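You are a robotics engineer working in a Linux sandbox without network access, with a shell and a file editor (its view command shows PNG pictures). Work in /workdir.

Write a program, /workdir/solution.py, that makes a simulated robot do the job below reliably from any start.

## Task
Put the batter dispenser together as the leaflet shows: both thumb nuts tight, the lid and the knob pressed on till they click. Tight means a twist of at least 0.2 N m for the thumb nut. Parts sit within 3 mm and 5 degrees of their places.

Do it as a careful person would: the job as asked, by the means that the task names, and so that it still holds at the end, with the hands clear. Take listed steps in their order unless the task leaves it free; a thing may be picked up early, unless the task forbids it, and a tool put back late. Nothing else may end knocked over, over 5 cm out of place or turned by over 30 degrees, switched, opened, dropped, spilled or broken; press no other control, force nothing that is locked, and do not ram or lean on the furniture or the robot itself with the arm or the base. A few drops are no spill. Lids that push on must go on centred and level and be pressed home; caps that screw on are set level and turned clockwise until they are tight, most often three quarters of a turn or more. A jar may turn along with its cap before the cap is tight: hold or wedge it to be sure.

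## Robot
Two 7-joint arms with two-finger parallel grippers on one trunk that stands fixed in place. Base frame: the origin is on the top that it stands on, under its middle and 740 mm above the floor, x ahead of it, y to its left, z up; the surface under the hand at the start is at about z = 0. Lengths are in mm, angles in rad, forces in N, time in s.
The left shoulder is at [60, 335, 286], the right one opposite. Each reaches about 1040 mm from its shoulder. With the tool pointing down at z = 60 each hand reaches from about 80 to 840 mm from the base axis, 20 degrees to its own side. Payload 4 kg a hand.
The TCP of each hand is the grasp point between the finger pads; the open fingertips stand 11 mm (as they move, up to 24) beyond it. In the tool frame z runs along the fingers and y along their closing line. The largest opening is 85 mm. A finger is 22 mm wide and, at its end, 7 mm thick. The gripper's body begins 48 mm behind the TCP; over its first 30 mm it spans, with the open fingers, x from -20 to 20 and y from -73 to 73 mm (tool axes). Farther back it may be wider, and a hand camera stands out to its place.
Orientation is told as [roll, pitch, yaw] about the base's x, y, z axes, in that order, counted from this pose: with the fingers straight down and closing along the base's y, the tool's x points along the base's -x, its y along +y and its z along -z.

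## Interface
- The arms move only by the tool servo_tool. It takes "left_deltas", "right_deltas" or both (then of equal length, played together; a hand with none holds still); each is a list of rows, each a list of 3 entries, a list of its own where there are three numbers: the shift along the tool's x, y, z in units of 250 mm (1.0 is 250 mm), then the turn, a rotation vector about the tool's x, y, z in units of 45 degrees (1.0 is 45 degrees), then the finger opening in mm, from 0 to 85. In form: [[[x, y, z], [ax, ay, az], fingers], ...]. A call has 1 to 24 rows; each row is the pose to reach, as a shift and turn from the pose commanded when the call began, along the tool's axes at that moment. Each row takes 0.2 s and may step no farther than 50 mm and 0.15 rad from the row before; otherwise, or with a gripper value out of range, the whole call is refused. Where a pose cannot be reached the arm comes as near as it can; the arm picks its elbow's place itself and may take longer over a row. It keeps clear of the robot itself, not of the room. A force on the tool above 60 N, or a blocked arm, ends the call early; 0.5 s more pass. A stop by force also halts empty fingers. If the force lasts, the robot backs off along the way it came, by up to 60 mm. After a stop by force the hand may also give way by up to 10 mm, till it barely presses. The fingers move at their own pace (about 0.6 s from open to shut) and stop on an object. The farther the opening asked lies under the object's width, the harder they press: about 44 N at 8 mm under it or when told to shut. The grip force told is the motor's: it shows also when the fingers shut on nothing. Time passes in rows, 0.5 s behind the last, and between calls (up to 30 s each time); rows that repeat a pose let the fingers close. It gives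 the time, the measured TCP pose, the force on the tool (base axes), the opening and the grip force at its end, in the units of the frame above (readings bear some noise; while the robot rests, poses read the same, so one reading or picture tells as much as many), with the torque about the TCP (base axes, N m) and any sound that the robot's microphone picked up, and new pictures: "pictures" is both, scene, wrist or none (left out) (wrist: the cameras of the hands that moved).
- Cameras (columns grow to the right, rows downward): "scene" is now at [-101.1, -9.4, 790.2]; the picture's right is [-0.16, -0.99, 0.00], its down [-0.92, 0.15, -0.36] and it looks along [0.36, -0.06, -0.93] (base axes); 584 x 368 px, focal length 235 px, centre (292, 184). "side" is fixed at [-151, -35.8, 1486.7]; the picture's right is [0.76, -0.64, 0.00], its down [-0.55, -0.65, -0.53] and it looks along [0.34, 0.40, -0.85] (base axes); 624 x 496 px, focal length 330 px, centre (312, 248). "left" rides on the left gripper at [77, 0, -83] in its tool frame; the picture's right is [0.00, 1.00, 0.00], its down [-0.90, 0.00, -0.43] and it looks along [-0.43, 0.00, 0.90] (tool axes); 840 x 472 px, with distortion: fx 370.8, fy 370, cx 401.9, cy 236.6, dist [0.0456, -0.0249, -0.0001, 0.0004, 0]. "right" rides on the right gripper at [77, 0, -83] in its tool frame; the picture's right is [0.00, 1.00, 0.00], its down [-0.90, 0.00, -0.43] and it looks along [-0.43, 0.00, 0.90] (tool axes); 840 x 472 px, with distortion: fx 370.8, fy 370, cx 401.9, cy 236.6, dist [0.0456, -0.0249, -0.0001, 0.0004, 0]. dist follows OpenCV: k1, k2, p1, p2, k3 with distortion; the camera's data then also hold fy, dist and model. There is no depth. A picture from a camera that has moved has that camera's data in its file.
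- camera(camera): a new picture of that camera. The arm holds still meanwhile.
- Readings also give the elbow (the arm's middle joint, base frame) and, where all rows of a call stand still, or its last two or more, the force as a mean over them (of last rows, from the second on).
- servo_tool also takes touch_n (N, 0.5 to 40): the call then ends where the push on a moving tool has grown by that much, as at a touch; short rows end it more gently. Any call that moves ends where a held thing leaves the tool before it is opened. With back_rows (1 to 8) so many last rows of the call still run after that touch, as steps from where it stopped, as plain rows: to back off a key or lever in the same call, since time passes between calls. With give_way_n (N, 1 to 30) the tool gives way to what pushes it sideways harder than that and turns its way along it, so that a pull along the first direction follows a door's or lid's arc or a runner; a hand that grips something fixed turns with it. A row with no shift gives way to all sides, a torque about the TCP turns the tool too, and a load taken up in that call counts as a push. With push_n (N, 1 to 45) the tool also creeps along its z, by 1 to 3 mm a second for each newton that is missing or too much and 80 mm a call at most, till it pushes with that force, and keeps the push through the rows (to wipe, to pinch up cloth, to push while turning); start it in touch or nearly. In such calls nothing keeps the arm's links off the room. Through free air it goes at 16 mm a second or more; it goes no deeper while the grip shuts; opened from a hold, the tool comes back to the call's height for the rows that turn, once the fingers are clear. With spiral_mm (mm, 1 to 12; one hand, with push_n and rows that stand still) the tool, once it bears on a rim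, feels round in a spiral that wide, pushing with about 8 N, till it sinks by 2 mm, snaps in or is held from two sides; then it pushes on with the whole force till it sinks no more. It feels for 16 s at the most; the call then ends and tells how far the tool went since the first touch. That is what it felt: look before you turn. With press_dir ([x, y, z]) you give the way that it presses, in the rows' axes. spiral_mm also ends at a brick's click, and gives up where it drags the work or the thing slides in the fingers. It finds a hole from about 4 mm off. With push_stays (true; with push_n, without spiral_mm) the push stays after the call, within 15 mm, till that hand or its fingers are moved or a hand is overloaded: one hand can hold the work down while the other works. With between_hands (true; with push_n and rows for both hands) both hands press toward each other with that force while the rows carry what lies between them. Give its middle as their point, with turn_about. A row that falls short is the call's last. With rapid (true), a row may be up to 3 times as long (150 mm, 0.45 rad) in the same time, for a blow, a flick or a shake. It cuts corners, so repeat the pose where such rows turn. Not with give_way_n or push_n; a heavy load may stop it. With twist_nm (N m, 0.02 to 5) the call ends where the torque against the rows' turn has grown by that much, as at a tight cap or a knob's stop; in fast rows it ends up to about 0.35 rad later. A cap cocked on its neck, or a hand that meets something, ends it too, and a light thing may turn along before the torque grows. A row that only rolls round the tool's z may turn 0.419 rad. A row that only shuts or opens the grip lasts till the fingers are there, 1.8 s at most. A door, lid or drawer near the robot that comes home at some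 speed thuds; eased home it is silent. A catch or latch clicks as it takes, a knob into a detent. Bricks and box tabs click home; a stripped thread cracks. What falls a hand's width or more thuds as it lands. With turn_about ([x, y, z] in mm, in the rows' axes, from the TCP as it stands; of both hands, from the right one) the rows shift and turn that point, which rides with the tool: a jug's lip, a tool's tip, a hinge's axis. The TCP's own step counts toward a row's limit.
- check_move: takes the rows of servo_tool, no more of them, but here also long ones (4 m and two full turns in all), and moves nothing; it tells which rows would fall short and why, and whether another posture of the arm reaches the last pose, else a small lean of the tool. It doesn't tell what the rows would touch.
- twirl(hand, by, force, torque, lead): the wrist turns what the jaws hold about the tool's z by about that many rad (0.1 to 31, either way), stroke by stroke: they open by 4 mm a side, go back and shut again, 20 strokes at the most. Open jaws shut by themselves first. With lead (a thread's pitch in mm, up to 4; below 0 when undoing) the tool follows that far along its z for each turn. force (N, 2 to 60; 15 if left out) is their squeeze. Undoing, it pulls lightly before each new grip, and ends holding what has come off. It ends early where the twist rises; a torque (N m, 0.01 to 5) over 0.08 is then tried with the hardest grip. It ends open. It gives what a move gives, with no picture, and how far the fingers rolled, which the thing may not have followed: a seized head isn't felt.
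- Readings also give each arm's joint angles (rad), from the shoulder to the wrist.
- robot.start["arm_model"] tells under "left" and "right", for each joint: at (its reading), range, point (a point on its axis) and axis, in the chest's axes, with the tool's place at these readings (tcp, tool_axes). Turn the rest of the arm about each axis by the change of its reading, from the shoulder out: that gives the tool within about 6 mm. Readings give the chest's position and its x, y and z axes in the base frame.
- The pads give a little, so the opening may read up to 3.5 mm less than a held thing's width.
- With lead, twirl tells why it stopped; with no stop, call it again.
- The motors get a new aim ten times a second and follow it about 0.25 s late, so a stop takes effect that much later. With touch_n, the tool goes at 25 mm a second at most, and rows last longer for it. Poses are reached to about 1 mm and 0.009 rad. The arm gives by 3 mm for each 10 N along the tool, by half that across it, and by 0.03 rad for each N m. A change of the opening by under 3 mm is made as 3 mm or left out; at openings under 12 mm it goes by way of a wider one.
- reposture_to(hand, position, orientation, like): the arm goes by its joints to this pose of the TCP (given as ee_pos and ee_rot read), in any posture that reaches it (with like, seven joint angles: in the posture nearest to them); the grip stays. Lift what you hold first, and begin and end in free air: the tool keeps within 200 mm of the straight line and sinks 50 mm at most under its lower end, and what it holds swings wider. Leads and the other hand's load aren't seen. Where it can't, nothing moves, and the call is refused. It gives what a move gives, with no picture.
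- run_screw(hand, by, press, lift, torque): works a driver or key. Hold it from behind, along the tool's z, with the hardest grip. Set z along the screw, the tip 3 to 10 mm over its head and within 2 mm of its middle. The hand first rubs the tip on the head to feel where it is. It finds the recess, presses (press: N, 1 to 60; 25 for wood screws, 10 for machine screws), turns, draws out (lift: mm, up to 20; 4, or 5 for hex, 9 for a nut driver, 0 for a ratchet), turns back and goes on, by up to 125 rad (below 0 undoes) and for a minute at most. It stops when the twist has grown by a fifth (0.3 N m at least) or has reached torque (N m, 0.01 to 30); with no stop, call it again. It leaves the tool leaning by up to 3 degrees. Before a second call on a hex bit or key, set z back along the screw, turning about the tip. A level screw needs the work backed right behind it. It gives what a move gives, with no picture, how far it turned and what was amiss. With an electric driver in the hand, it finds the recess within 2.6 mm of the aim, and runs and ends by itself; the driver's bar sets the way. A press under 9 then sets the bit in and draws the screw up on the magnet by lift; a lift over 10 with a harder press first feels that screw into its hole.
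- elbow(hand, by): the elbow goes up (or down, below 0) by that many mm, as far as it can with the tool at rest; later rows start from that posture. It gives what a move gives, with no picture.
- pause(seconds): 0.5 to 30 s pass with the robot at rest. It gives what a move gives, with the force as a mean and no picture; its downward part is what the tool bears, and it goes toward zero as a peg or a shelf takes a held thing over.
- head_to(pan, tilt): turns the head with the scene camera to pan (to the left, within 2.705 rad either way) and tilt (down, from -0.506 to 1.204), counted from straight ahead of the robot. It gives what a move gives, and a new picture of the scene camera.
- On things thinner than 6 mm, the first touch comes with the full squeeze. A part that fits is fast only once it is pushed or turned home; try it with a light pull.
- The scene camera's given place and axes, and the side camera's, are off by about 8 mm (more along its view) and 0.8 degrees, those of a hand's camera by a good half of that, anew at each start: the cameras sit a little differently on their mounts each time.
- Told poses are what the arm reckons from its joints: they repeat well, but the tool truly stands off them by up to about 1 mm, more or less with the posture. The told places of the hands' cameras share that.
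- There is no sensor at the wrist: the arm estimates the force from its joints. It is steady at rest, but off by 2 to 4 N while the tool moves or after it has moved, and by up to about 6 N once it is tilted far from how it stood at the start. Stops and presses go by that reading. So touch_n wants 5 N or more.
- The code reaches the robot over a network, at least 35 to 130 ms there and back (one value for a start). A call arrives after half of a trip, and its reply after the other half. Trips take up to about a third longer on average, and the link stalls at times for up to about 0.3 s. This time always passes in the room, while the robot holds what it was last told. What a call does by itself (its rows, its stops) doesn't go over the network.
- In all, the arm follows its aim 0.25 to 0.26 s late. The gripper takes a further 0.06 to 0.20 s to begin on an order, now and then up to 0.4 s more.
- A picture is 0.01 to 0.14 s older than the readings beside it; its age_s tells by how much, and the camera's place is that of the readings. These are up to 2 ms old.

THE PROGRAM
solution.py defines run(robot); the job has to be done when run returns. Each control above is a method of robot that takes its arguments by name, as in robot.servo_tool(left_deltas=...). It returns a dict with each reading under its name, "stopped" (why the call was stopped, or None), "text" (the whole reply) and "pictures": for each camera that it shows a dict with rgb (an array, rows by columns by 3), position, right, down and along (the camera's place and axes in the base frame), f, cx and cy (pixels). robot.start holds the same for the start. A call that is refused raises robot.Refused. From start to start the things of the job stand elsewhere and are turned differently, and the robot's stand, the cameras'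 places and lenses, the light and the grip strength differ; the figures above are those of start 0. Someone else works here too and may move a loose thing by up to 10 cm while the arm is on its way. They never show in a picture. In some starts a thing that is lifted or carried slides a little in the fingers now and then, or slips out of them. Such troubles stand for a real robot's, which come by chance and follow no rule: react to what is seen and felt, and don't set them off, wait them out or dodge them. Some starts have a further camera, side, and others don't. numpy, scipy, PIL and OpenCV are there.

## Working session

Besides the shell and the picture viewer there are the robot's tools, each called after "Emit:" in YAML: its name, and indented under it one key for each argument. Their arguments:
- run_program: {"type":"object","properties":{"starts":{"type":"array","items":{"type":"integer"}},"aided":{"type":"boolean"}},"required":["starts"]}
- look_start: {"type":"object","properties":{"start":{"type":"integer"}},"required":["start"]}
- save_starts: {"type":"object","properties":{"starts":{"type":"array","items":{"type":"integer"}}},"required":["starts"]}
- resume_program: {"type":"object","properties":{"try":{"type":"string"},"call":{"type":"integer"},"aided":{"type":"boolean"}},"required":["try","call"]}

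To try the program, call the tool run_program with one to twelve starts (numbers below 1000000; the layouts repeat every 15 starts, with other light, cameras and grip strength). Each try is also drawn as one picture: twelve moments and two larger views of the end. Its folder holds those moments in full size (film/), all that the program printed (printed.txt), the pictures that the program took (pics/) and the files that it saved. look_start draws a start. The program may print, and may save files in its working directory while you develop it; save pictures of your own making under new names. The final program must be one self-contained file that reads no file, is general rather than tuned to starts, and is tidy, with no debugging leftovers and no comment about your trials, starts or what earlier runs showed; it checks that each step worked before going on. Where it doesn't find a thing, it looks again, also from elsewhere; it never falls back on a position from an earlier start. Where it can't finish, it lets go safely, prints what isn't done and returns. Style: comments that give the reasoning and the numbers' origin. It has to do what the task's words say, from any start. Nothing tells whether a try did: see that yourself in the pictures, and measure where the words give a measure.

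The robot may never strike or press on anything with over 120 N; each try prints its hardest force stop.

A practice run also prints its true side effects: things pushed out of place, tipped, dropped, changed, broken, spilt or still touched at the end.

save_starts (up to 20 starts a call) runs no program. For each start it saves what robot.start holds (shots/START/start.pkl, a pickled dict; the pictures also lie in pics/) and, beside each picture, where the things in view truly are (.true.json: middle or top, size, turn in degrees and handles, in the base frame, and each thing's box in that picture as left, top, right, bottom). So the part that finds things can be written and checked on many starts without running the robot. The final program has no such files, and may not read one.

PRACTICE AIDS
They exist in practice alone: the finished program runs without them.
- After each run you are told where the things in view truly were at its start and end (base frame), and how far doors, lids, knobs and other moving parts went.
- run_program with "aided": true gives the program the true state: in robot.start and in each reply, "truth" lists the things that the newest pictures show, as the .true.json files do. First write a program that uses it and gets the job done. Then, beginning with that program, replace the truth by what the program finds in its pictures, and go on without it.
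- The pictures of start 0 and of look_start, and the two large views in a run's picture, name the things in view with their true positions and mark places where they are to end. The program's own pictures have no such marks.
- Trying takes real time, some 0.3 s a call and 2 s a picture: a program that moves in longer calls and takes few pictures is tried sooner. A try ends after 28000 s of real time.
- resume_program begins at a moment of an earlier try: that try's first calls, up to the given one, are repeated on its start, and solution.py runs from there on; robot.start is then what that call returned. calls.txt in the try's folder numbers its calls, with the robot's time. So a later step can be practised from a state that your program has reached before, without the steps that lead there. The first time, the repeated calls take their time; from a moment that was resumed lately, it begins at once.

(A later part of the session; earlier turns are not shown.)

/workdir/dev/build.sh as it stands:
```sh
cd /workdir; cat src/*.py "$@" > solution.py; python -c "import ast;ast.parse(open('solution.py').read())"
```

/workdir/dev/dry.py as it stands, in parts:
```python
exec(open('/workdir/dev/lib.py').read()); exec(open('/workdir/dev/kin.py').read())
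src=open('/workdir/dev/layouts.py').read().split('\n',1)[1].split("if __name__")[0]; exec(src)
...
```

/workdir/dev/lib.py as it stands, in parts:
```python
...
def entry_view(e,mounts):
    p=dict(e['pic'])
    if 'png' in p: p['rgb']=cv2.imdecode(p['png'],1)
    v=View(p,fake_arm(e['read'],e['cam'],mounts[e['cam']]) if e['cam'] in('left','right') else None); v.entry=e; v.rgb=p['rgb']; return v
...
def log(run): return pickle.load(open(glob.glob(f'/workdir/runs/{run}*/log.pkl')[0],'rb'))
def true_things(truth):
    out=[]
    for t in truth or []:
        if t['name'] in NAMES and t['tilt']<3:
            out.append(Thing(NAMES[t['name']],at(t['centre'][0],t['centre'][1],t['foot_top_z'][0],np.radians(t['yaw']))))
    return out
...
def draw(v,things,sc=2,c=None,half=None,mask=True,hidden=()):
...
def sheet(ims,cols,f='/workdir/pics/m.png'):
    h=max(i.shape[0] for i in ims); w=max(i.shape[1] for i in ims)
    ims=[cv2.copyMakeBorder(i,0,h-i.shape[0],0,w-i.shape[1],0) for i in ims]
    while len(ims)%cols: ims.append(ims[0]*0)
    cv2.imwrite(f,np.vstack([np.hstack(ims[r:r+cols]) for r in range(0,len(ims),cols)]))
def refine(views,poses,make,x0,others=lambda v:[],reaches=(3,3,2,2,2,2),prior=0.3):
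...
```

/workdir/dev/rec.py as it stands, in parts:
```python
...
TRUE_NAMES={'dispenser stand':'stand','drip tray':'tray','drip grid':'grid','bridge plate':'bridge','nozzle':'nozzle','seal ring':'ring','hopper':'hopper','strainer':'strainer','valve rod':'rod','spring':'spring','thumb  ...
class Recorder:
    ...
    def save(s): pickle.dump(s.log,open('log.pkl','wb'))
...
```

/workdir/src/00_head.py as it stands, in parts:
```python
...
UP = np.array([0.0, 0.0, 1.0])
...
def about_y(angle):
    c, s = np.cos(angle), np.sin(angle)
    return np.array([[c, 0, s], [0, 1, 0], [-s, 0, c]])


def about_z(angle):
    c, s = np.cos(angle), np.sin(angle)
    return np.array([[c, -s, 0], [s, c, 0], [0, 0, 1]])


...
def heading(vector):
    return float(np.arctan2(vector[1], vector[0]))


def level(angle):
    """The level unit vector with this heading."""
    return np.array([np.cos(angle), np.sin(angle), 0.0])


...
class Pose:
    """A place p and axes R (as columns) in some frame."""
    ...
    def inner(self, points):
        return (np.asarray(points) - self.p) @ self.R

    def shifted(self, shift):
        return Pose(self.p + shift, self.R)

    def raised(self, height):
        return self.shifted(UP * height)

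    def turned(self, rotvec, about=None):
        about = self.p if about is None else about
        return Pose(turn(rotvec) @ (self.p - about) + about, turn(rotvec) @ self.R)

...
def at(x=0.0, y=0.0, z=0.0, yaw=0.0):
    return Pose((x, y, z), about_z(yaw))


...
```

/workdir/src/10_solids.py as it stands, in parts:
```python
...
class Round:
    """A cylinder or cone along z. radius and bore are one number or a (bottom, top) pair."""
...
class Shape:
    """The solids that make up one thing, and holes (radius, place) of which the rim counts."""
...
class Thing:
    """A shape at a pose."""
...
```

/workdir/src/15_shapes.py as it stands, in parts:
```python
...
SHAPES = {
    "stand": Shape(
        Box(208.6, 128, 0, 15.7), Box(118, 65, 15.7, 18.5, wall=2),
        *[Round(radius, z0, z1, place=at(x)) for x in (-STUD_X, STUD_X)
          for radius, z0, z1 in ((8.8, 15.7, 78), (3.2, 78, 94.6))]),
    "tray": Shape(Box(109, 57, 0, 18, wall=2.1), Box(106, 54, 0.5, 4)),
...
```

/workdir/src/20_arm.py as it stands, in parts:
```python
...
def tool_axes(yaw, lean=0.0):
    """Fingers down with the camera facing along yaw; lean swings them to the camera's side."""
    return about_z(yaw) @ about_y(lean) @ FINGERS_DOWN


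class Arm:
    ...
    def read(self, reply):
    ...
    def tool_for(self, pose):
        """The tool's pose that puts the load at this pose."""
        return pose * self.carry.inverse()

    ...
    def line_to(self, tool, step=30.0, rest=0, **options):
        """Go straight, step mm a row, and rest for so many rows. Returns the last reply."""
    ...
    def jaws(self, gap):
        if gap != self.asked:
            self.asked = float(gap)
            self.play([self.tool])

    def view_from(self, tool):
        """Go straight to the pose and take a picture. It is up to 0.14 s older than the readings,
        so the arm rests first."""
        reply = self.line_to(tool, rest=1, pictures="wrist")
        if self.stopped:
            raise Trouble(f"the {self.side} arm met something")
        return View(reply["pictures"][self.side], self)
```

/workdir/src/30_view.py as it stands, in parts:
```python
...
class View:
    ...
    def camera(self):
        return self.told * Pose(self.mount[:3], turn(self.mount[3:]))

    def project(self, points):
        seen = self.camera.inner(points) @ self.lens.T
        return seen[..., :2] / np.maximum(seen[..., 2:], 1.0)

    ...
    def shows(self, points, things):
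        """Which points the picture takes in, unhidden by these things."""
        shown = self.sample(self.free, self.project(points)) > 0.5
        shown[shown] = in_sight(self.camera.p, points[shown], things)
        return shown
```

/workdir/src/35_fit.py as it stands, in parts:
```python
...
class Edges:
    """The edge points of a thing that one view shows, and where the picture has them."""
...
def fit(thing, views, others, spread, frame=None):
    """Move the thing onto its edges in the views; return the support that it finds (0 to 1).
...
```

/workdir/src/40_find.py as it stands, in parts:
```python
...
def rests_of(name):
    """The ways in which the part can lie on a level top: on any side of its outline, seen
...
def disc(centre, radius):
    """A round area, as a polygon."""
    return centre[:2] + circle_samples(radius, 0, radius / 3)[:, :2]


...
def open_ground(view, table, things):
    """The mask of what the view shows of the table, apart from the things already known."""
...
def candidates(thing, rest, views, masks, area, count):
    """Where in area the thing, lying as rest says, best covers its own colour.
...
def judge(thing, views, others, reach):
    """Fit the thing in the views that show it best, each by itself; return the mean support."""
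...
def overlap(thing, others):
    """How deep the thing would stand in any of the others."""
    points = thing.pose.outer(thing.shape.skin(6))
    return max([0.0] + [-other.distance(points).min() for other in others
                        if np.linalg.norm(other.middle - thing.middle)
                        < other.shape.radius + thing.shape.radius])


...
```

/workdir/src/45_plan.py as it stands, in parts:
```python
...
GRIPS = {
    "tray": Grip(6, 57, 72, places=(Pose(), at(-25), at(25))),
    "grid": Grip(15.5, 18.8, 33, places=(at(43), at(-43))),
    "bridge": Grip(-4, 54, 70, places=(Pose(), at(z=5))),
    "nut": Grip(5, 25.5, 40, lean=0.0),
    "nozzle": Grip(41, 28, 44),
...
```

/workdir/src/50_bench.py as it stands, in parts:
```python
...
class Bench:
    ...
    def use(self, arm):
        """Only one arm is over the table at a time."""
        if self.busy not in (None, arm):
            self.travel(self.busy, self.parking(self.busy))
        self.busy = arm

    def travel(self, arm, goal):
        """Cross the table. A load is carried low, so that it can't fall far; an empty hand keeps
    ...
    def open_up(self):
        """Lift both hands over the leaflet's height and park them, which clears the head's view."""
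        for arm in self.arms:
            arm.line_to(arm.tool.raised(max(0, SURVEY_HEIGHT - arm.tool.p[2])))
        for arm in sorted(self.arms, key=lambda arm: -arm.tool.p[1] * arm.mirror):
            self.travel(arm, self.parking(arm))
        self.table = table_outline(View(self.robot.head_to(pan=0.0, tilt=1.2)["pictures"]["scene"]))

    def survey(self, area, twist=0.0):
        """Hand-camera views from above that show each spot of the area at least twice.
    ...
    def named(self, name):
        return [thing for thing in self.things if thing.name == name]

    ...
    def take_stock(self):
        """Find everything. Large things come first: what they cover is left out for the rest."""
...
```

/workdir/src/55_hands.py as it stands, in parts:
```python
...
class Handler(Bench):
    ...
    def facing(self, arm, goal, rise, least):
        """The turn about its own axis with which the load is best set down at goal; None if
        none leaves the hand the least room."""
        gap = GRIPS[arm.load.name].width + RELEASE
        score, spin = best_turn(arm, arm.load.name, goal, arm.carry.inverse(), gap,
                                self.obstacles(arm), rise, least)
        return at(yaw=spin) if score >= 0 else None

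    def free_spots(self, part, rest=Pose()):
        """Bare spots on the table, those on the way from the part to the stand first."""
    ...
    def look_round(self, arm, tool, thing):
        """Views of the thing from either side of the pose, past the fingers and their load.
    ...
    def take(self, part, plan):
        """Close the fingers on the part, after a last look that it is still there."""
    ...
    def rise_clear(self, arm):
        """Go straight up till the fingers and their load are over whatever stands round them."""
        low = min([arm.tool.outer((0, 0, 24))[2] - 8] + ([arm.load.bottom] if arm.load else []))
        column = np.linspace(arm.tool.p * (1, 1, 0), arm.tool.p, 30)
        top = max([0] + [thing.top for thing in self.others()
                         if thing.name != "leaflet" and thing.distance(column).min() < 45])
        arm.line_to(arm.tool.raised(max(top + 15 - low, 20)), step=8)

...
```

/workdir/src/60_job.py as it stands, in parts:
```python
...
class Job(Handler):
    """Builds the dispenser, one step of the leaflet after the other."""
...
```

View /workdir/runs/030_start3/film.png

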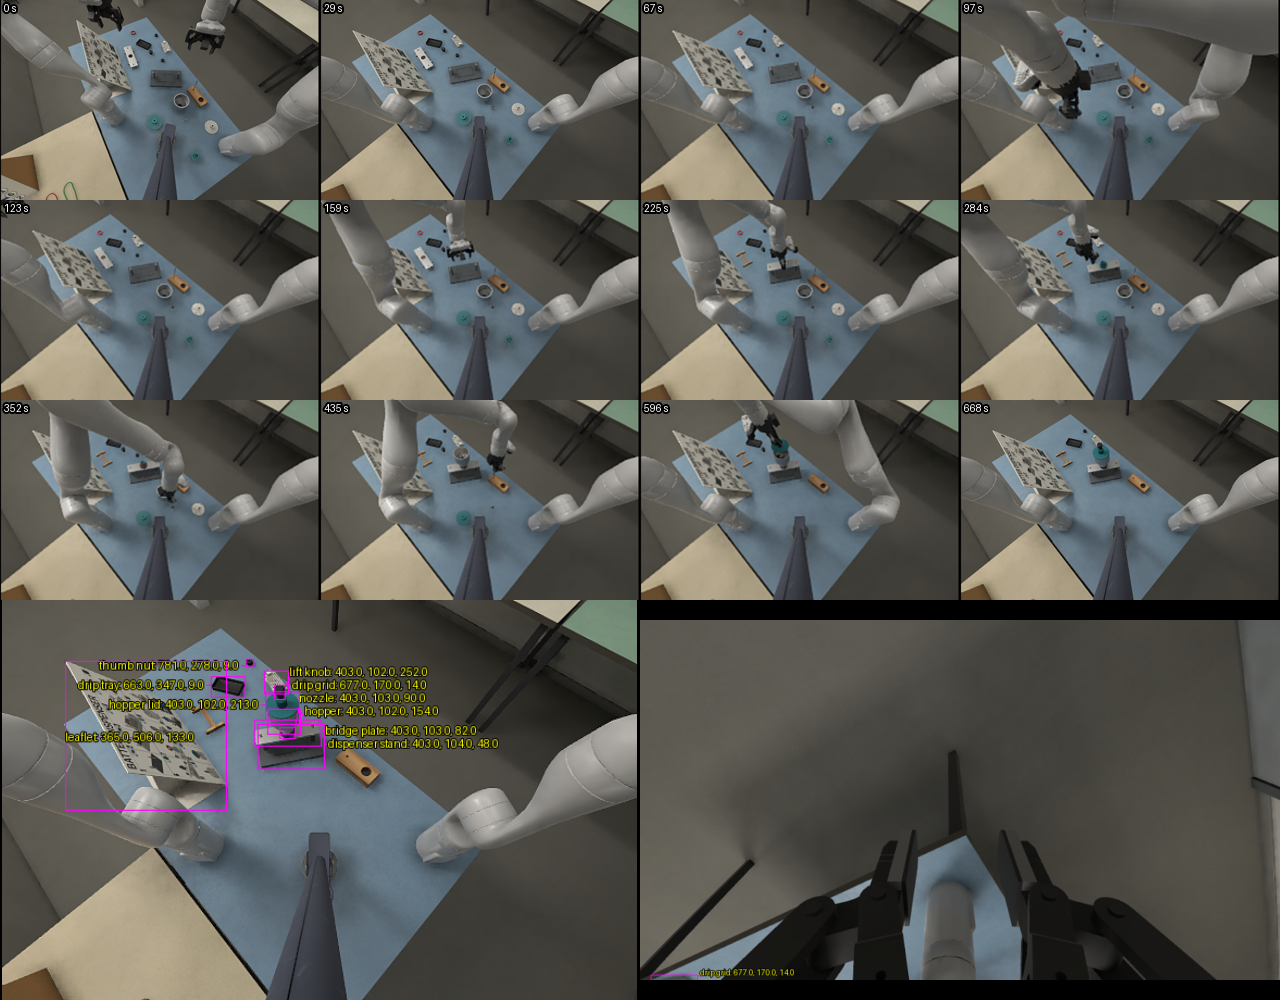

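```bash
cd /workdir && grep -l "left the tool" runs/*/diag.txt runs/*/printed.txt | xargs grep -H "left the tool" | cut -c1-170; python - <<'EOF'
exec(open('/workdir/dev/lib.py').read())
L=log('030_start5'); ims=[]
m={k:np.array(v) for k,v in L[-1]['state']['mounts'].items()}
for e in L:
    if e['n']<=36 and e['cam']!='scene':
        v=entry_view(e,m); u=v.project(np.array([85,-34,16.]))
        if v.camera.inner(np.array([85,-34,16.]))[2]>0 and 0<u[0]<840 and 0<u[1]<472:
            im=draw(v,[],3,c=[85,-34,16],half=150); cv2.putText(im,str(e['n']),(5,20),0,.6,(0,0,255),2); ims.append(im)
            lay=cv2.getRectSubPix((v.layers['grey']*v.unhidden).astype(np.float32),(100,100),(float(u[0]),float(u[1]))); ims.append(cv2.cvtColor(cv2.resize((lay*255).astype(np.uint8),(300,300)),cv2.COLOR_GRAY2BGR))
print(len([e for e in L if e['n']<=36]))
sheet(ims,6)
EOF
```

```text
runs/012_start0/diag.txt:   [117] NOTE stopped in row 5 (left hand): the held thing left the tool | z 71.7 F [-1.4, 1.7, 2.0] M [-0.23, -0.15, -0.08] gap 15.2
runs/014_start1/diag.txt:   [111] NOTE stopped (left hand): the held thing left the tool | z 205.9 F [-2.3, -1.9, -0.3] M [0.15, -0.04, -0.03] gap 0.0
runs/014_start1/diag.txt:   [272] NOTE stopped (left hand): the held thing left the tool | z 143.4 F [0.6, -1.9, 1.3] M [0.09, 0.14, -0.13] gap 0.0
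runs/029_start10/diag.txt:   [161] NOTE stopped (right hand): the held thing left the tool | z 212.0 F [-0.8, 0.4, -1.0] M [-0.21, -0.15, -0.03] gap 0.0
runs/008_start0/printed.txt:   NOTE stopped (left hand): the held thing left the tool; the commanded pose is now the measured one
15
```

View /workdir/pics/m.png

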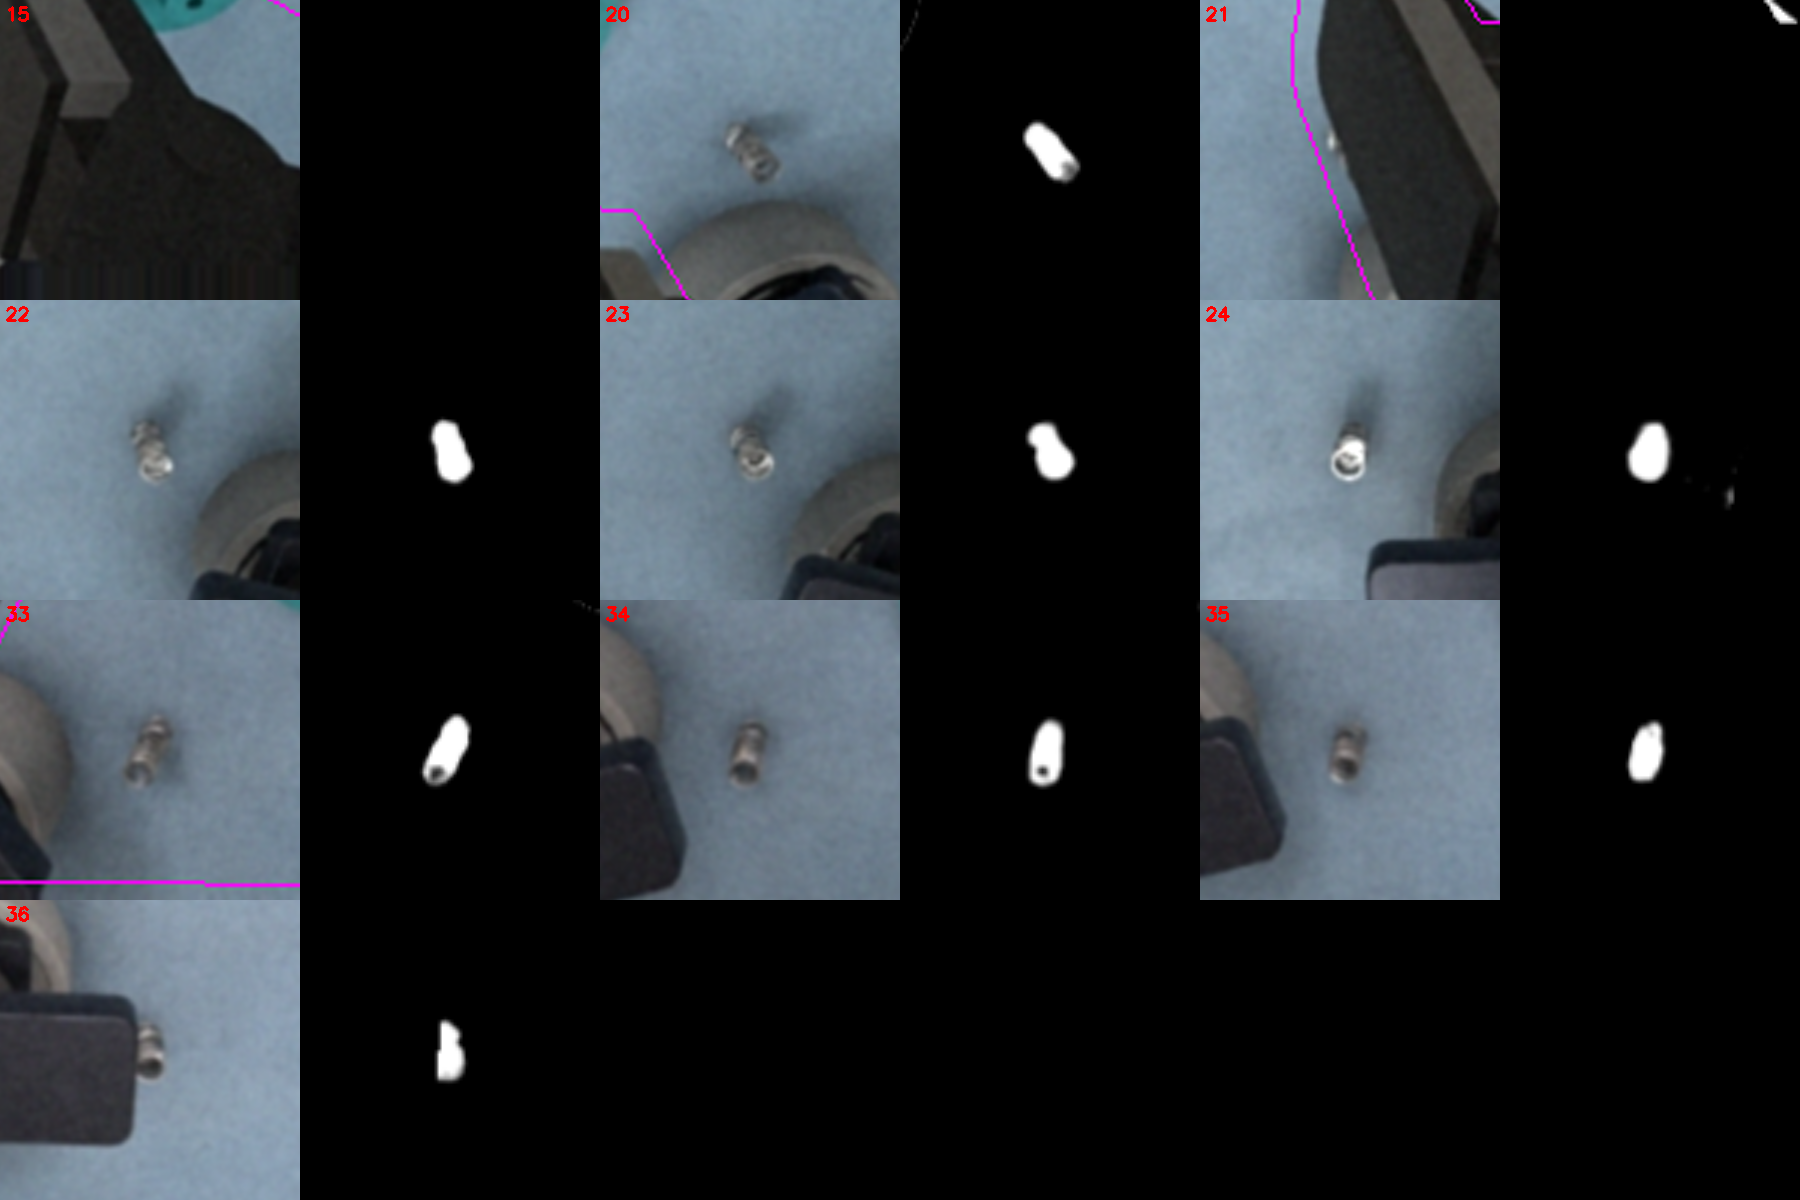

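```bash
cd /workdir && python - <<'EOF'
exec(open('/workdir/dev/lib.py').read())
L=log('030_start5'); ims=[]
st=[e for e in L if e['n']>36][0]['state']
m={k:np.array(v) for k,v in st['mounts'].items()}
V=[entry_view(e,m) for e in L if e['n']<=36 and e['cam']!='scene']
T=[Thing(n,Pose(p,R)) for n,p,R,l in st['things'] if n!='spring']; table=np.array(st['table']); print(table)
masks=[open_ground(v,table,T) for v in V]
for merit,pose in candidates(Thing('spring'),Pose(),V,masks,table,10):
    t=Thing('spring',pose); s=judge(t,V,T,8); print(round(merit,2),pose.p,t.pose.p,round(s,2),overlap(t,T))
EOF
```

```text
[[-375.     21.71]
 [  95.   -448.29]
 [ 975.    431.71]
 [ 505.    901.71]]
0.8 [127.5  498.21   0.  ] [121.05 487.36   0.  ] 0.42 0.0
0.69 [  65.5  -401.79    0.  ] [  62.56 -396.03    0.  ] 0.21 0.0
0.69 [407.5  788.21   0.  ] [413.44 789.22   0.  ] 0.19 0.0
0.64 [759.5  302.21   0.  ] [760.47 304.51   0.  ] 0.48 2.717700130310437
0.63 [577.5  612.21   0.  ] [575.93 614.19   0.  ] 0.26 1.495508935204839
0.62 [  -4.5  -329.79    0.  ] [  -5.25 -326.97    0.  ] 0.16 0.0
0.61 [  97.5  -433.79    0.  ] [  97.76 -434.72    0.  ] 0.17 0.0
0.58 [ 87.5  -33.79   0.  ] [ 84.8  -34.86   0.  ] 0.51 0.0
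0.53 [-358.5    24.21    0.  ] [-359.95   26.67    0.  ] 0.2 0.0
0.53 [443.5  754.21   0.  ] [445.9  747.11   0.  ] 0.26 0.0
```

```bash
cd /workdir && cat > dev/exp7.py <<'EOF'
def run(robot):
    global REC,T0
    REC=r=Recorder(robot); T0=time.time(); np.set_printoptions(suppress=True,precision=1,linewidth=200)
    job=r.job=Job(r); rng=np.random.default_rng(int(abs(robot.start['left_ee_pos'][0])))
    try:
        job.open_up(); job.take_stock(); job.tuned=list(job.arms)
        for name in ('hopper','nozzle','nut','nut','knob','spring','rod','strainer','lid','ring','grid','tray','bridge'):
            parts=[t for t in job.named(name) if not hasattr(t,'dropped')]
            if not parts: continue
            part=parts[0]
            try:
                spots=job.free_spots(part,rests_of(name)[-1 if name!='rod' else 0])[:40]; spot=at(*spots[rng.integers(len(spots))].p[:2],0,part.pose.yaw)
                plan=job.plan(part,spot,60,0.6)
                if not plan: print('no plan',name); continue
                job.take(part,plan); arm=plan.arm; job.rise_clear(arm); h=rng.uniform(50,200)
                job.travel(arm,arm.tool_for(spot.raised(h)*job.facing(arm,spot,60,0)))
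                arm.load=None; arm.asked=GRIPS[name].width+12; arm.line_to(arm.tool.turned(rng.normal(0,0.15,3)).shifted(level(rng.uniform(0,7))*20),step=10)
            except Trouble as e:
                print(name,e); arm=job.busy; arm.load=None; h=-1
            arm.jaws(85); r.tag='drop '+name; arm.view_from(Pose((*arm.tool.p[:2],300),tool_axes(arm.tool.yaw)))
            T=[t for t in r.truth if TRUE_NAMES.get(t['name'])==name]; part.dropped=True
            if T:
                t=min(T,key=lambda t:np.linalg.norm(np.array(t['centre'][:2])-arm.tool.p[:2]))
                print(name,'h',round(h),'ran',round(np.linalg.norm(np.array(t['centre'][:2])-spot.p[:2])),t['centre'],'tilt',t['tilt'],'call',r.n)
                part.pose=at(*t['centre'][:2],0,np.radians(t['yaw']))
                if name=='rod': part.shape=Shape(Round(72,0,16))
                elif name=='hopper': part.shape=Shape(Round(60,0,100))
            else: print(name,'h',round(h),'not in view'); job.things.remove(part)
        r.tag='survey'; job.survey(job.table)
        for part in [t for t in job.things if hasattr(t,'dropped')]:
            for arm in sorted(job.arms,key=lambda a:np.linalg.norm(a.shoulder-part.pose.p)):
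                try:
                    r.tag='close '+part.name; job.use(arm); job.look_round(arm,Pose(part.pose.p+UP*(part.top+70),tool_axes(heading(part.pose.p-arm.shoulder)+np.pi)),part); break
                except Trouble as e: print('close',part.name,e)
    except Exception: traceback.print_exc()
    r.save()
EOF
sh dev/build.sh dev/rec.py dev/exp7.py
```

```text
(no output)
```

Emit:
run_program:
  starts: [4,12]
  aided: true

```text
start 4: the program ran to its end; ended at 297 s after 158 calls; force stops 0; side effects: none; picture: runs/031_start4/film.png
truly, at the start (base frame, mm): dispenser stand middle [368.0, 167.0, 48.0], turned 39.0 degrees; drip tray middle [533.0, 288.0, 9.0], turned 74.0 degrees; drip grid middle [703.0, 496.0, 14.0], turned -153.0 degrees; bridge plate middle [521.0, 434.0, 18.0], turned 38.0 degrees; nozzle middle [90.0, -200.0, 30.0], turned -106.0 degrees; seal ring middle [772.0, 312.0, 4.0], turned -11.0 degrees; hopper middle [143.0, 127.0, 50.0], turned 138.0 degrees; strainer middle [221.0, -165.0, 14.0], turned 35.0 degrees; valve rod middle [443.0, -42.0, 72.0], turned 31.0 degrees; thumb nut middle [469.0, 81.0, 9.0], turned 126.0 degrees; thumb nut middle [642.0, 250.0, 9.0], turned -13.0 degrees; hopper lid middle [202.0, -18.0, 17.0], turned -49.0 degrees; lift knob middle [543.0, 86.0, 14.0], turned -153.0 degrees; leaflet middle [294.0, 520.0, 133.0], turned 50.0 degrees; drying block middle [404.0, -66.0, 15.0], turned 31.0 degrees; wooden rest middle [521.0, 434.0, 7.0], turned 38.0 degrees
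truly, at the end (base frame, mm): dispenser stand middle [368.0, 167.0, 48.0], turned 39.0 degrees; drip tray middle [533.0, 288.0, 9.0], turned 74.0 degrees; drip grid middle [703.0, 496.0, 14.0], turned -153.0 degrees; bridge plate middle [521.0, 434.0, 18.0], turned 38.0 degrees; nozzle middle [398.0, 26.0, 30.0], turned -102.0 degrees; seal ring middle [772.0, 312.0, 4.0], turned -11.0 degrees; hopper middle [243.0, 68.0, 50.0], turned 13.0 degrees; strainer middle [221.0, -165.0, 14.0], turned 35.0 degrees; valve rod middle [443.0, -42.0, 72.0], turned 31.0 degrees; spring middle [157.0, -216.0, 16.0], turned 26.0 degrees; thumb nut middle [290.0, 294.0, 9.0], turned 137.0 degrees; thumb nut middle [590.0, 199.0, 12.0], turned -10.0 degrees; hopper lid middle [202.0, -18.0, 17.0], turned -49.0 degrees; lift knob middle [543.0, 86.0, 14.0], turned -153.0 degrees; leaflet middle [294.0, 520.0, 133.0], turned 50.0 degrees; wooden rest middle [521.0, 434.0, 7.0], turned 38.0 degrees
hopper h 123 ran 193 [243.0, 68.0, 50.0] tilt 180 call 94
nozzle h 118 ran 23 [398.0, 26.0, 30.0] tilt 0 call 118
nut h 62 ran 18 [590.0, 199.0, 12.0] tilt 90 call 135
Traceback (most recent call last):
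  File "solution.py", line 1824, in run
    arm.jaws(85); r.tag='drop '+name; arm.view_from(Pose((*arm.tool.p[:2],300),tool_axes(arm.tool.yaw)))
                                      ~~~~~~~~~~~~~^^^^^^^^^^^^^^^^^^^^^^^^^^^^^^^^^^^^^^^^^^^^^^^^^^^^^
  File "solution.py", line 483, in view_from
    reply = self.line_to(tool, rest=1, pictures="wrist")
  File "solution.py", line 462, in line_to
    raise Trouble(f"the {self.side} arm fell short")
<run_path>.Trouble: the right arm fell short

start 12: the program ran to its end; ended at 587 s after 305 calls; force stops 0; side effects: bd seal on the floor; bd knob on the floor; bd hopper is still touched; picture: runs/031_start12/film.png
truly, at the start (base frame, mm): dispenser stand middle [433.0, 101.0, 48.0], turned -34.0 degrees; drip tray middle [257.0, 294.0, 9.0], turned 66.0 degrees; drip grid middle [596.0, 182.0, 14.0], turned -17.0 degrees; bridge plate middle [607.0, 410.0, 18.0], turned 36.0 degrees; nozzle middle [294.0, -197.0, 30.0], turned 70.0 degrees; seal ring middle [758.0, 323.0, 4.0], turned -87.0 degrees; hopper middle [215.0, 31.0, 50.0], turned 127.0 degrees; strainer middle [66.0, -115.0, 14.0], turned 171.0 degrees; valve rod middle [316.0, -55.0, 72.0], turned 47.0 degrees; spring middle [374.0, -128.0, 16.0], turned -28.0 degrees; thumb nut middle [320.0, 47.0, 9.0], turned 120.0 degrees; thumb nut middle [476.0, 293.0, 9.0], turned 124.0 degrees; hopper lid middle [147.0, 161.0, 17.0], turned 145.0 degrees; lift knob middle [630.0, 311.0, 14.0], turned -159.0 degrees; leaflet middle [425.0, 539.0, 133.0], turned 47.0 degrees; drying block middle [286.0, -88.0, 15.0], turned 47.0 degrees
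truly, at the end (base frame, mm): dispenser stand middle [433.0, 101.0, 48.0], turned -34.0 degrees; drip tray middle [161.0, 312.0, 9.0], turned 64.0 degrees; drip grid middle [38.0, -216.0, 14.0], turned 125.0 degrees; bridge plate middle [607.0, 410.0, 18.0], turned 36.0 degrees; nozzle middle [140.0, -75.0, 22.0], turned 132.0 degrees; seal ring middle [1741.0, -275.0, -736.0], turned -30.0 degrees; hopper middle [-59.0, 72.0, 40.0], turned 136.0 degrees; strainer middle [50.0, -117.0, 14.0], turned 166.0 degrees; valve rod middle [198.0, -59.0, 8.0], turned -3.0 degrees; spring middle [316.0, 320.0, 7.0], turned 176.0 degrees; thumb nut middle [331.0, 411.0, 12.0], turned -76.0 degrees; thumb nut middle [256.0, 142.0, 9.0], turned 141.0 degrees; hopper lid middle [154.0, 151.0, 17.0], turned 117.0 degrees; lift knob middle [982.0, 314.0, -728.0], turned -48.0 degrees; leaflet middle [425.0, 539.0, 133.0], turned 47.0 degrees
hopper h 152 ran 80 [-71.0, 92.0, 41.0] tilt 64 call 100
nozzle h 183 ran 53 [114.0, -96.0, 22.0] tilt 55 call 125
nut h 137 ran 224 [476.0, 293.0, 9.0] tilt 0 call 150
nut h 84 ran 9 [256.0, 142.0, 9.0] tilt 0 call 167
knob h 187 ran 507 [982.0, 314.0, -728.0] tilt 73 call 191
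spring h 113 ran 125 [316.0, 320.0, 7.0] tilt 90 call 209
rod h 104 ran 68 [198.0, -59.0, 8.0] tilt 87 call 228
strainer the strainer isn't where it was
strainer h -1 ran 108 [50.0, -117.0, 14.0] tilt 0 call 233
lid the lid lies otherwise than planned for
lid h -1 ran 90 [154.0, 151.0, 17.0] tilt 0 call 248
ring h 173 ran 1187 [1741.0, -275.0, -736.0] tilt 0 call 274
grid h 180 ran 61 [38.0, -216.0, 14.0] tilt 0 call 290
tray the tray isn't where it was
tray h -1 ran 433 [161.0, 312.0, 9.0] tilt 0 call 305
Traceback (most recent call last):
  File "solution.py", line 1816, in run
    spots=job.free_spots(part,rests_of(name)[-1 if name!='rod' else 0])[:40]; spot=at(*spots[rng.integers(len(spots))].p[:2],0,part.pose.yaw)
                                                                                             ~~~~~~~~~~~~^^^^^^^^^^^^
  File "numpy/random/_generator.pyx", line 677, in numpy.random._generator.Generator.integers
  File "numpy/random/_bounded_integers.pyx", line 1334, in numpy.random._bounded_integers._rand_int64
ValueError: high <= 0
```

```bash
cd /workdir && python - <<'EOF'
exec(open('/workdir/dev/lib.py').read())
L=log('029_start10'); ims=[]
st=L[-1]['state']
m={k:np.array(v) for k,v in st['mounts'].items()}
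V=[entry_view(e,m) for e in L if 163<e['n']<=185 and e['cam']!='scene']
T=[Thing(n,Pose(p,R)) for n,p,R,l in st['things']]; table=np.array(st['table'])
masks=[open_ground(v,table,T) for v in V]
print([(round(np.degrees(r.tilt)),r.p) for r in rests_of('hopper')])
rest=rests_of('hopper')[1]
for merit,pose in candidates(Thing('hopper'),rest,V,masks,disc(np.array([300,-420.]),150),2):
    t=Thing('hopper',pose); m0=t.middle; s=judge(t,V,T,8); print(round(merit,2),m0,t.middle,round(s,2),overlap(t,T),np.degrees(heading(t.pose.R[:,2])))
    for k in range(3): print('   ',fit(t,V,T,(8,8,2,.03,.03,.15)),t.middle,np.degrees(heading(t.pose.R[:,2])))
    if s>0.3 and not ims:
        for v in V:
            if Edges(v,t,T).share>0.3:
                ims.append(draw(v,[t],2,c=t.middle,half=150)); u=v.project(t.middle)
                lay=cv2.getRectSubPix((v.layers['grey']*v.unhidden).astype(np.float32),(150,150),(float(u[0]),float(u[1]))); ims.append(cv2.cvtColor(cv2.resize((lay*255).astype(np.uint8),(300,300)),cv2.COLOR_GRAY2BGR))
sheet(ims,6)
EOF
```

```text
[(0, array([0., 0., 0.])), (65, array([ 0. ,  0. , 19.2])), (90, array([ 0.  ,  0.  , 43.91])), (180, array([  0.,   0., 100.]))]
0.71 [ 256.67 -438.83   39.95] [ 257.62 -438.64   39.95] 0.32 0.0 -162.04279378218925
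    0.3248743270876149 [ 259.82 -439.61   39.53] -161.66216268517988
    0.3304983658241899 [ 259.79 -439.69   39.29] -161.58577530177266
    0.3311433236407888 [ 259.82 -439.7    39.28] -161.5815102091913
0.71 [ 256.67 -438.83   39.95] [ 252.46 -446.28   39.95] 0.14 0.0 21.81653870214224
    0.1355281577147636 [ 248.96 -455.39   39.56] 13.470851911708403
    0.13697113683325465 [ 248.91 -455.7    39.03] 12.901092132648234
    0.13906739175665123 [ 248.82 -455.49   39.17] 12.443335974994186
```

View /workdir/pics/m.png

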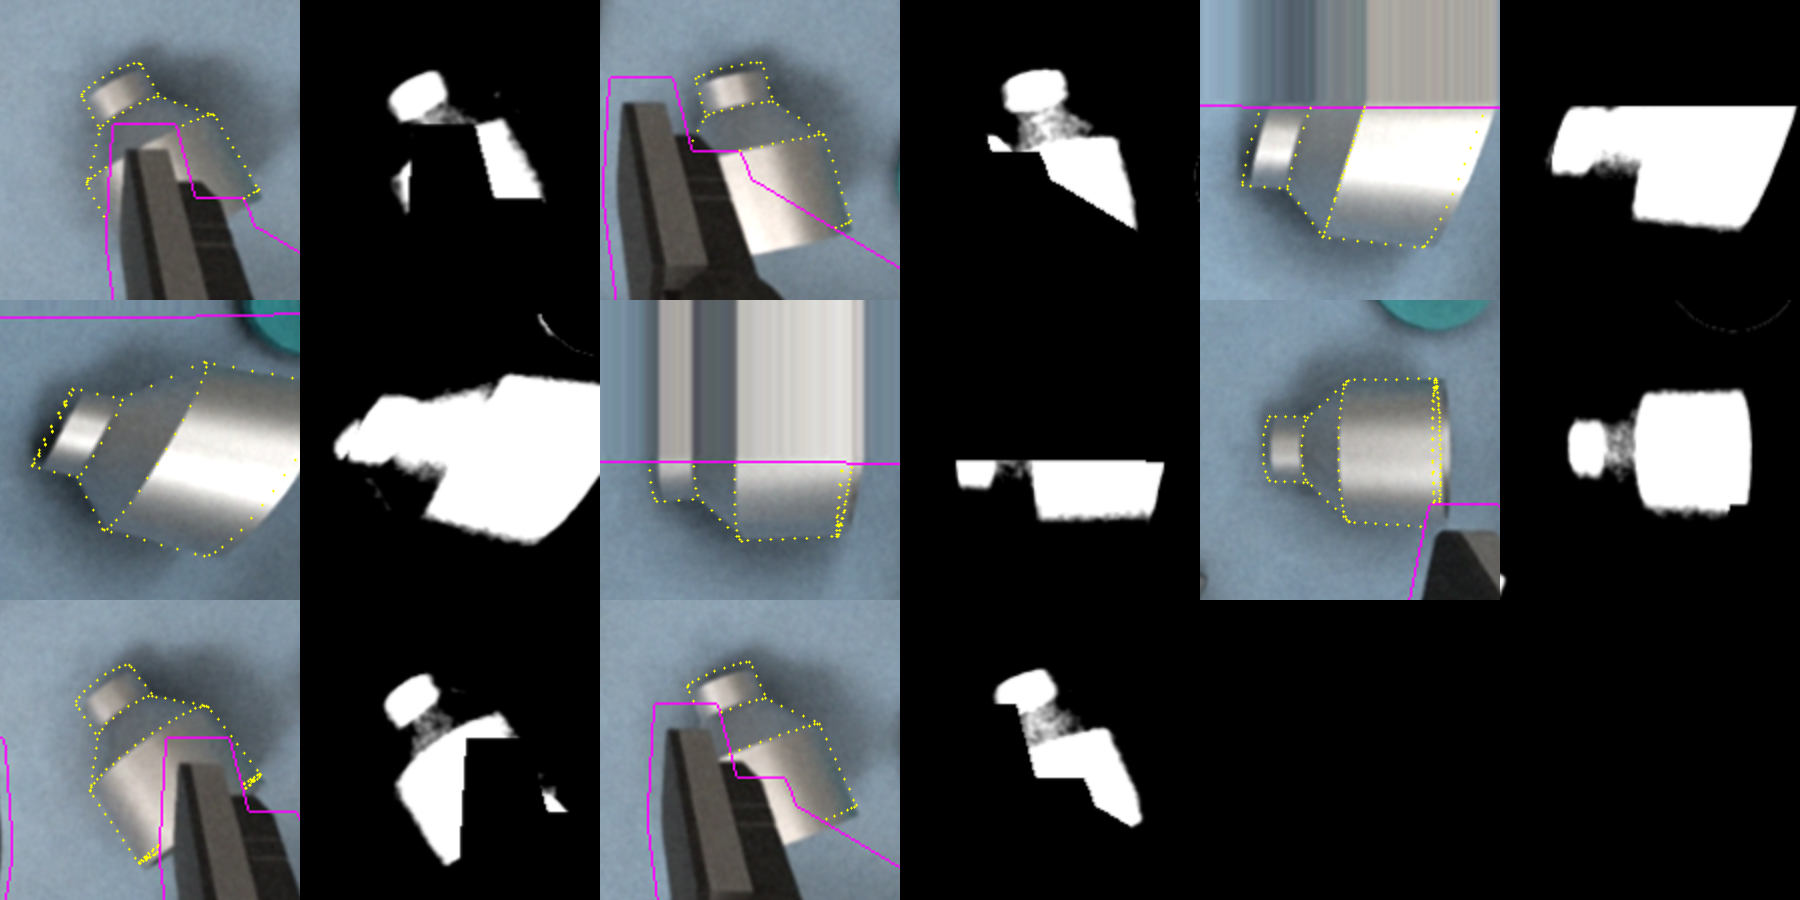

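```bash
cd /workdir && python - <<'EOF'
exec(open('/workdir/dev/lib.py').read())
L=log('029_start10'); ims=[]
st=L[-1]['state']
m={k:np.array(v) for k,v in st['mounts'].items()}
V=[entry_view(e,m) for e in L if 163<e['n']<=231 and e['cam']!='scene']
T=[Thing(n,Pose(p,R)) for n,p,R,l in st['things']]
def make(x): return Shape(Round(x[0],x[1],100,bore=39.3),Round((x[2],x[0]),x[3],x[1],bore=(14.8,35)),Round(x[2],0,x[3],bore=14.8))
x=np.array([44.1,44,21.1,19.])
R=about_z(np.radians(-161.6))@about_y(np.radians(64)); pose=Pose(np.array([254,-441,41.])-50*R[:,2],R)
for k in range(3):
    t=Thing('hopper',pose,make(x)); s=fit(t,V,T,(3,3,1,.02,.02,.05)); pose=t.pose
    x=refine(V,[pose]*len(V),make,x,lambda v:T); print(s,t.middle,np.degrees(pose.tilt),x)
for v in V:
    if Edges(v,t,T).share>0.7 and len(ims)<3: ims.append(draw(v,[t],3,c=t.middle,half=225))
L=log('030_start5'); st=[e for e in L if e['n']>36][0]['state']; m={k:np.array(v) for k,v in st['mounts'].items()}
T=[Thing(n,Pose(p,R)) for n,p,R,l in st['things']]; c=np.array([121,487,10.])
for e in L:
    if e['n']<=36 and e['cam']!='scene':
        v=entry_view(e,m)
        if v.shows(c[None],[])[0] and len(ims)<8: ims.append(draw(v,T,1.5,c=c,half=225))
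sheet(ims,4)
EOF
```

```text
0.41412625772518197 [ 255.44 -441.39   41.32] 65.57884849989836 [42.93 45.17 20.66 17.85]
0.6065440948706237 [ 255.18 -441.52   40.85] 65.02210329902005 [42.95 45.41 20.78 17.88]
0.616600189595096 [ 255.21 -441.5    40.85] 64.84174127766646 [42.98 45.56 20.79 17.94]
```

View /workdir/pics/m.png

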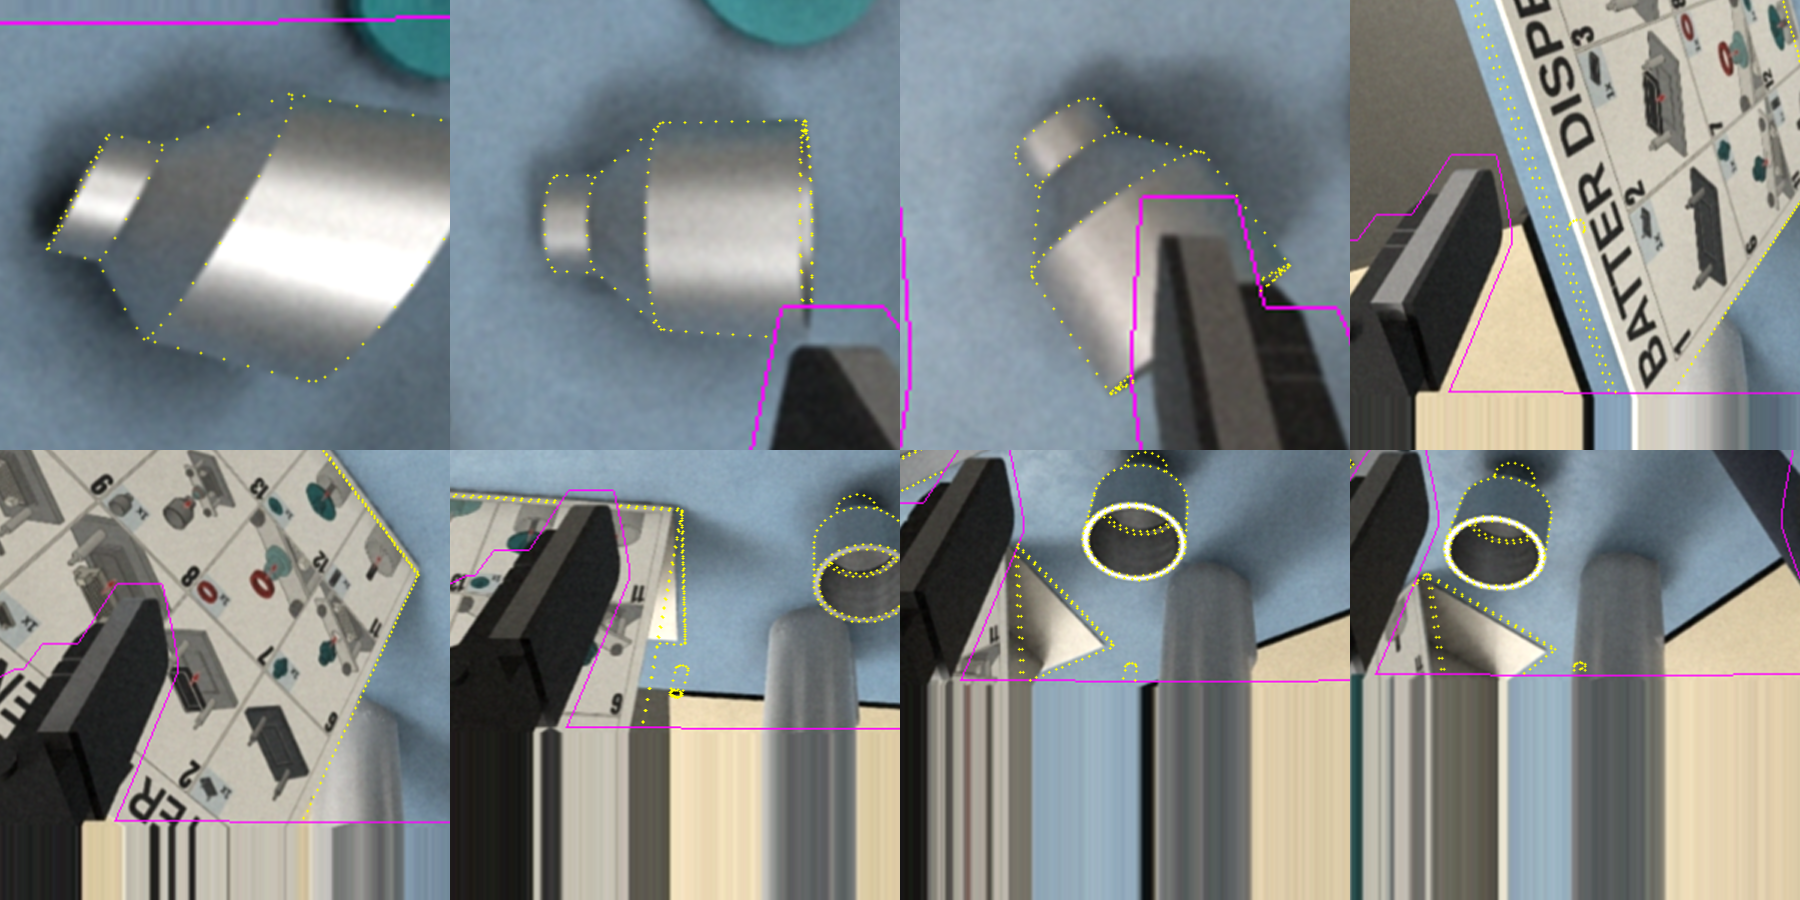

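```bash
cd /workdir && cat > /tmp/t.py <<'EOF'
exec(open('/workdir/dev/lib.py').read())
L=log('030_start3'); 
st=L[-1]['state']; m={k:np.array(v) for k,v in st['mounts'].items()}
E=[e for e in L if 180<e['n']<=229 and e['cam']!='scene']
old=SHAPES['hopper']
cands={'old':old,
 'a':Shape(Round((43,44.1),45.6,100,bore=39.3),Round((21,43),18,45.6,bore=(14.8,39.3)),Round(21,0,18,bore=14.8)),
 'b':Shape(Round((43,44.1),45.6,100,bore=39.3),Round((21,43),18,45.6,bore=(14.8,35)),Round(21,0,18,bore=14.8)),
 'c':Shape(Round(44.1,97,100,bore=39.3),Round(43,45.6,97,bore=39.3),Round((21,43),18,45.6,bore=(14.8,39.3)),Round(21,0,18,bore=14.8))}
ims=[]
for e in E:
    h=[t for t in true_things(e['truth']) if t.name=='hopper']
    if not h: continue
    v=entry_view(e,m); out=[]
    for k,s in cands.items():
        t=Thing('hopper',h[0].pose,s); sup=fit(t,[v],[],(1,1,1,.005,.005,0)); out.append('%s %.2f %s'%(k,sup,np.round(t.pose.p-h[0].pose.p,1)))
        if k=='a' and sup>.3 and len(ims)<4 and e['n']%2: ims.append(draw(v,[t],2,c=t.middle,half=230))
    print(e['n'],*out)
sheet(ims,4)
EOF
python /tmp/t.py
```

```text
181 old 0.33 [ 0.5 -0.3  0.2] a 0.63 [-0.6 -0.5  0.3] b 0.63 [-0.6 -0.5  0.3] c 0.56 [-0.5 -0.3  0.5]
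182 old 0.56 [-0.2  0.   0.3] a 0.75 [-0.5 -0.2  0.1] b 0.74 [-0.6 -0.2  0.1] c 0.58 [-0.3 -0.2  0.2]
184 old 0.75 [-0.4 -0.1 -0.1] a 0.58 [ 0.  -0.9  0.1] b 0.60 [-0.4 -0.7 -0. ] c 0.45 [-0.4 -0.9  1.4]
185 old 0.60 [-0.  -0.2 -0.6] a 0.61 [-0.4 -0.1 -0.4] b 0.65 [-0.2 -0.1 -0.4] c 0.50 [-0.4 -0.2 -0.3]
186 old 0.58 [-0.1  0.2 -0.4] a 0.60 [-0.2 -0.2 -0.4] b 0.65 [-0.1 -0.1 -0.3] c 0.51 [-0.1 -0.3 -0.2]
193 old 0.53 [-0.  -0.2 -0.1] a 0.63 [-0.1 -0.5  0.1] b 0.69 [-0.2 -0.5  0.1] c 0.51 [ 0.  -0.5  0.1]
194 old 0.54 [0.2 0.3 0.4] a 0.64 [-0.1 -0.3  0.8] b 0.71 [-0.2 -0.2  0.8] c 0.48 [ 0.1 -0.2  0.7]
197 old 0.51 [-0.6  0.5  0.1] a 0.61 [-0.5  0.   0.4] b 0.68 [-0.7  0.1  0.5] c 0.48 [-0.4 -0.   0.4]
206 old 0.72 [-0.8 -0.  -0.4] a 0.58 [ 0.1 -0.2 -0.3] b 0.59 [-0.5 -0.5 -0.4] c 0.40 [-0.  -0.2  0.8]
207 old 0.62 [-0.5  0.7 -0.7] a 0.61 [-0.8  0.5 -0.4] b 0.67 [-0.6  0.5 -0.4] c 0.53 [-0.7  0.5 -0.2]
212 old 0.00 [0. 0. 0.] a 0.00 [0. 0. 0.] b 0.00 [0. 0. 0.] c 0.00 [0. 0. 0.]
213 old 0.00 [0. 0. 0.] a 0.00 [0. 0. 0.] b 0.00 [0. 0. 0.] c 0.00 [0. 0. 0.]
214 old 0.00 [0. 0. 0.] a 0.00 [0. 0. 0.] b 0.00 [0. 0. 0.] c 0.00 [0. 0. 0.]
224 old 0.58 [-0.5  0.3 -0.6] a 0.47 [-0.7 -0.6 -0. ] b 0.48 [-0.4  0.3 -0.6] c 0.37 [-0.4 -0.2 -0.2]
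225 old 0.59 [-1.2  0.1 -0.6] a 0.54 [-0.9  0.5 -0.2] b 0.57 [-1.   0.4 -0.2] c 0.38 [-0.8  0.6  0.7]
229 old 0.36 [-0.8  1.2 -0.5] a 0.43 [-0.7  0.7 -0.1] b 0.43 [-0.7  0.7 -0.1] c 0.37 [-0.7  0.7 -0.1]
```

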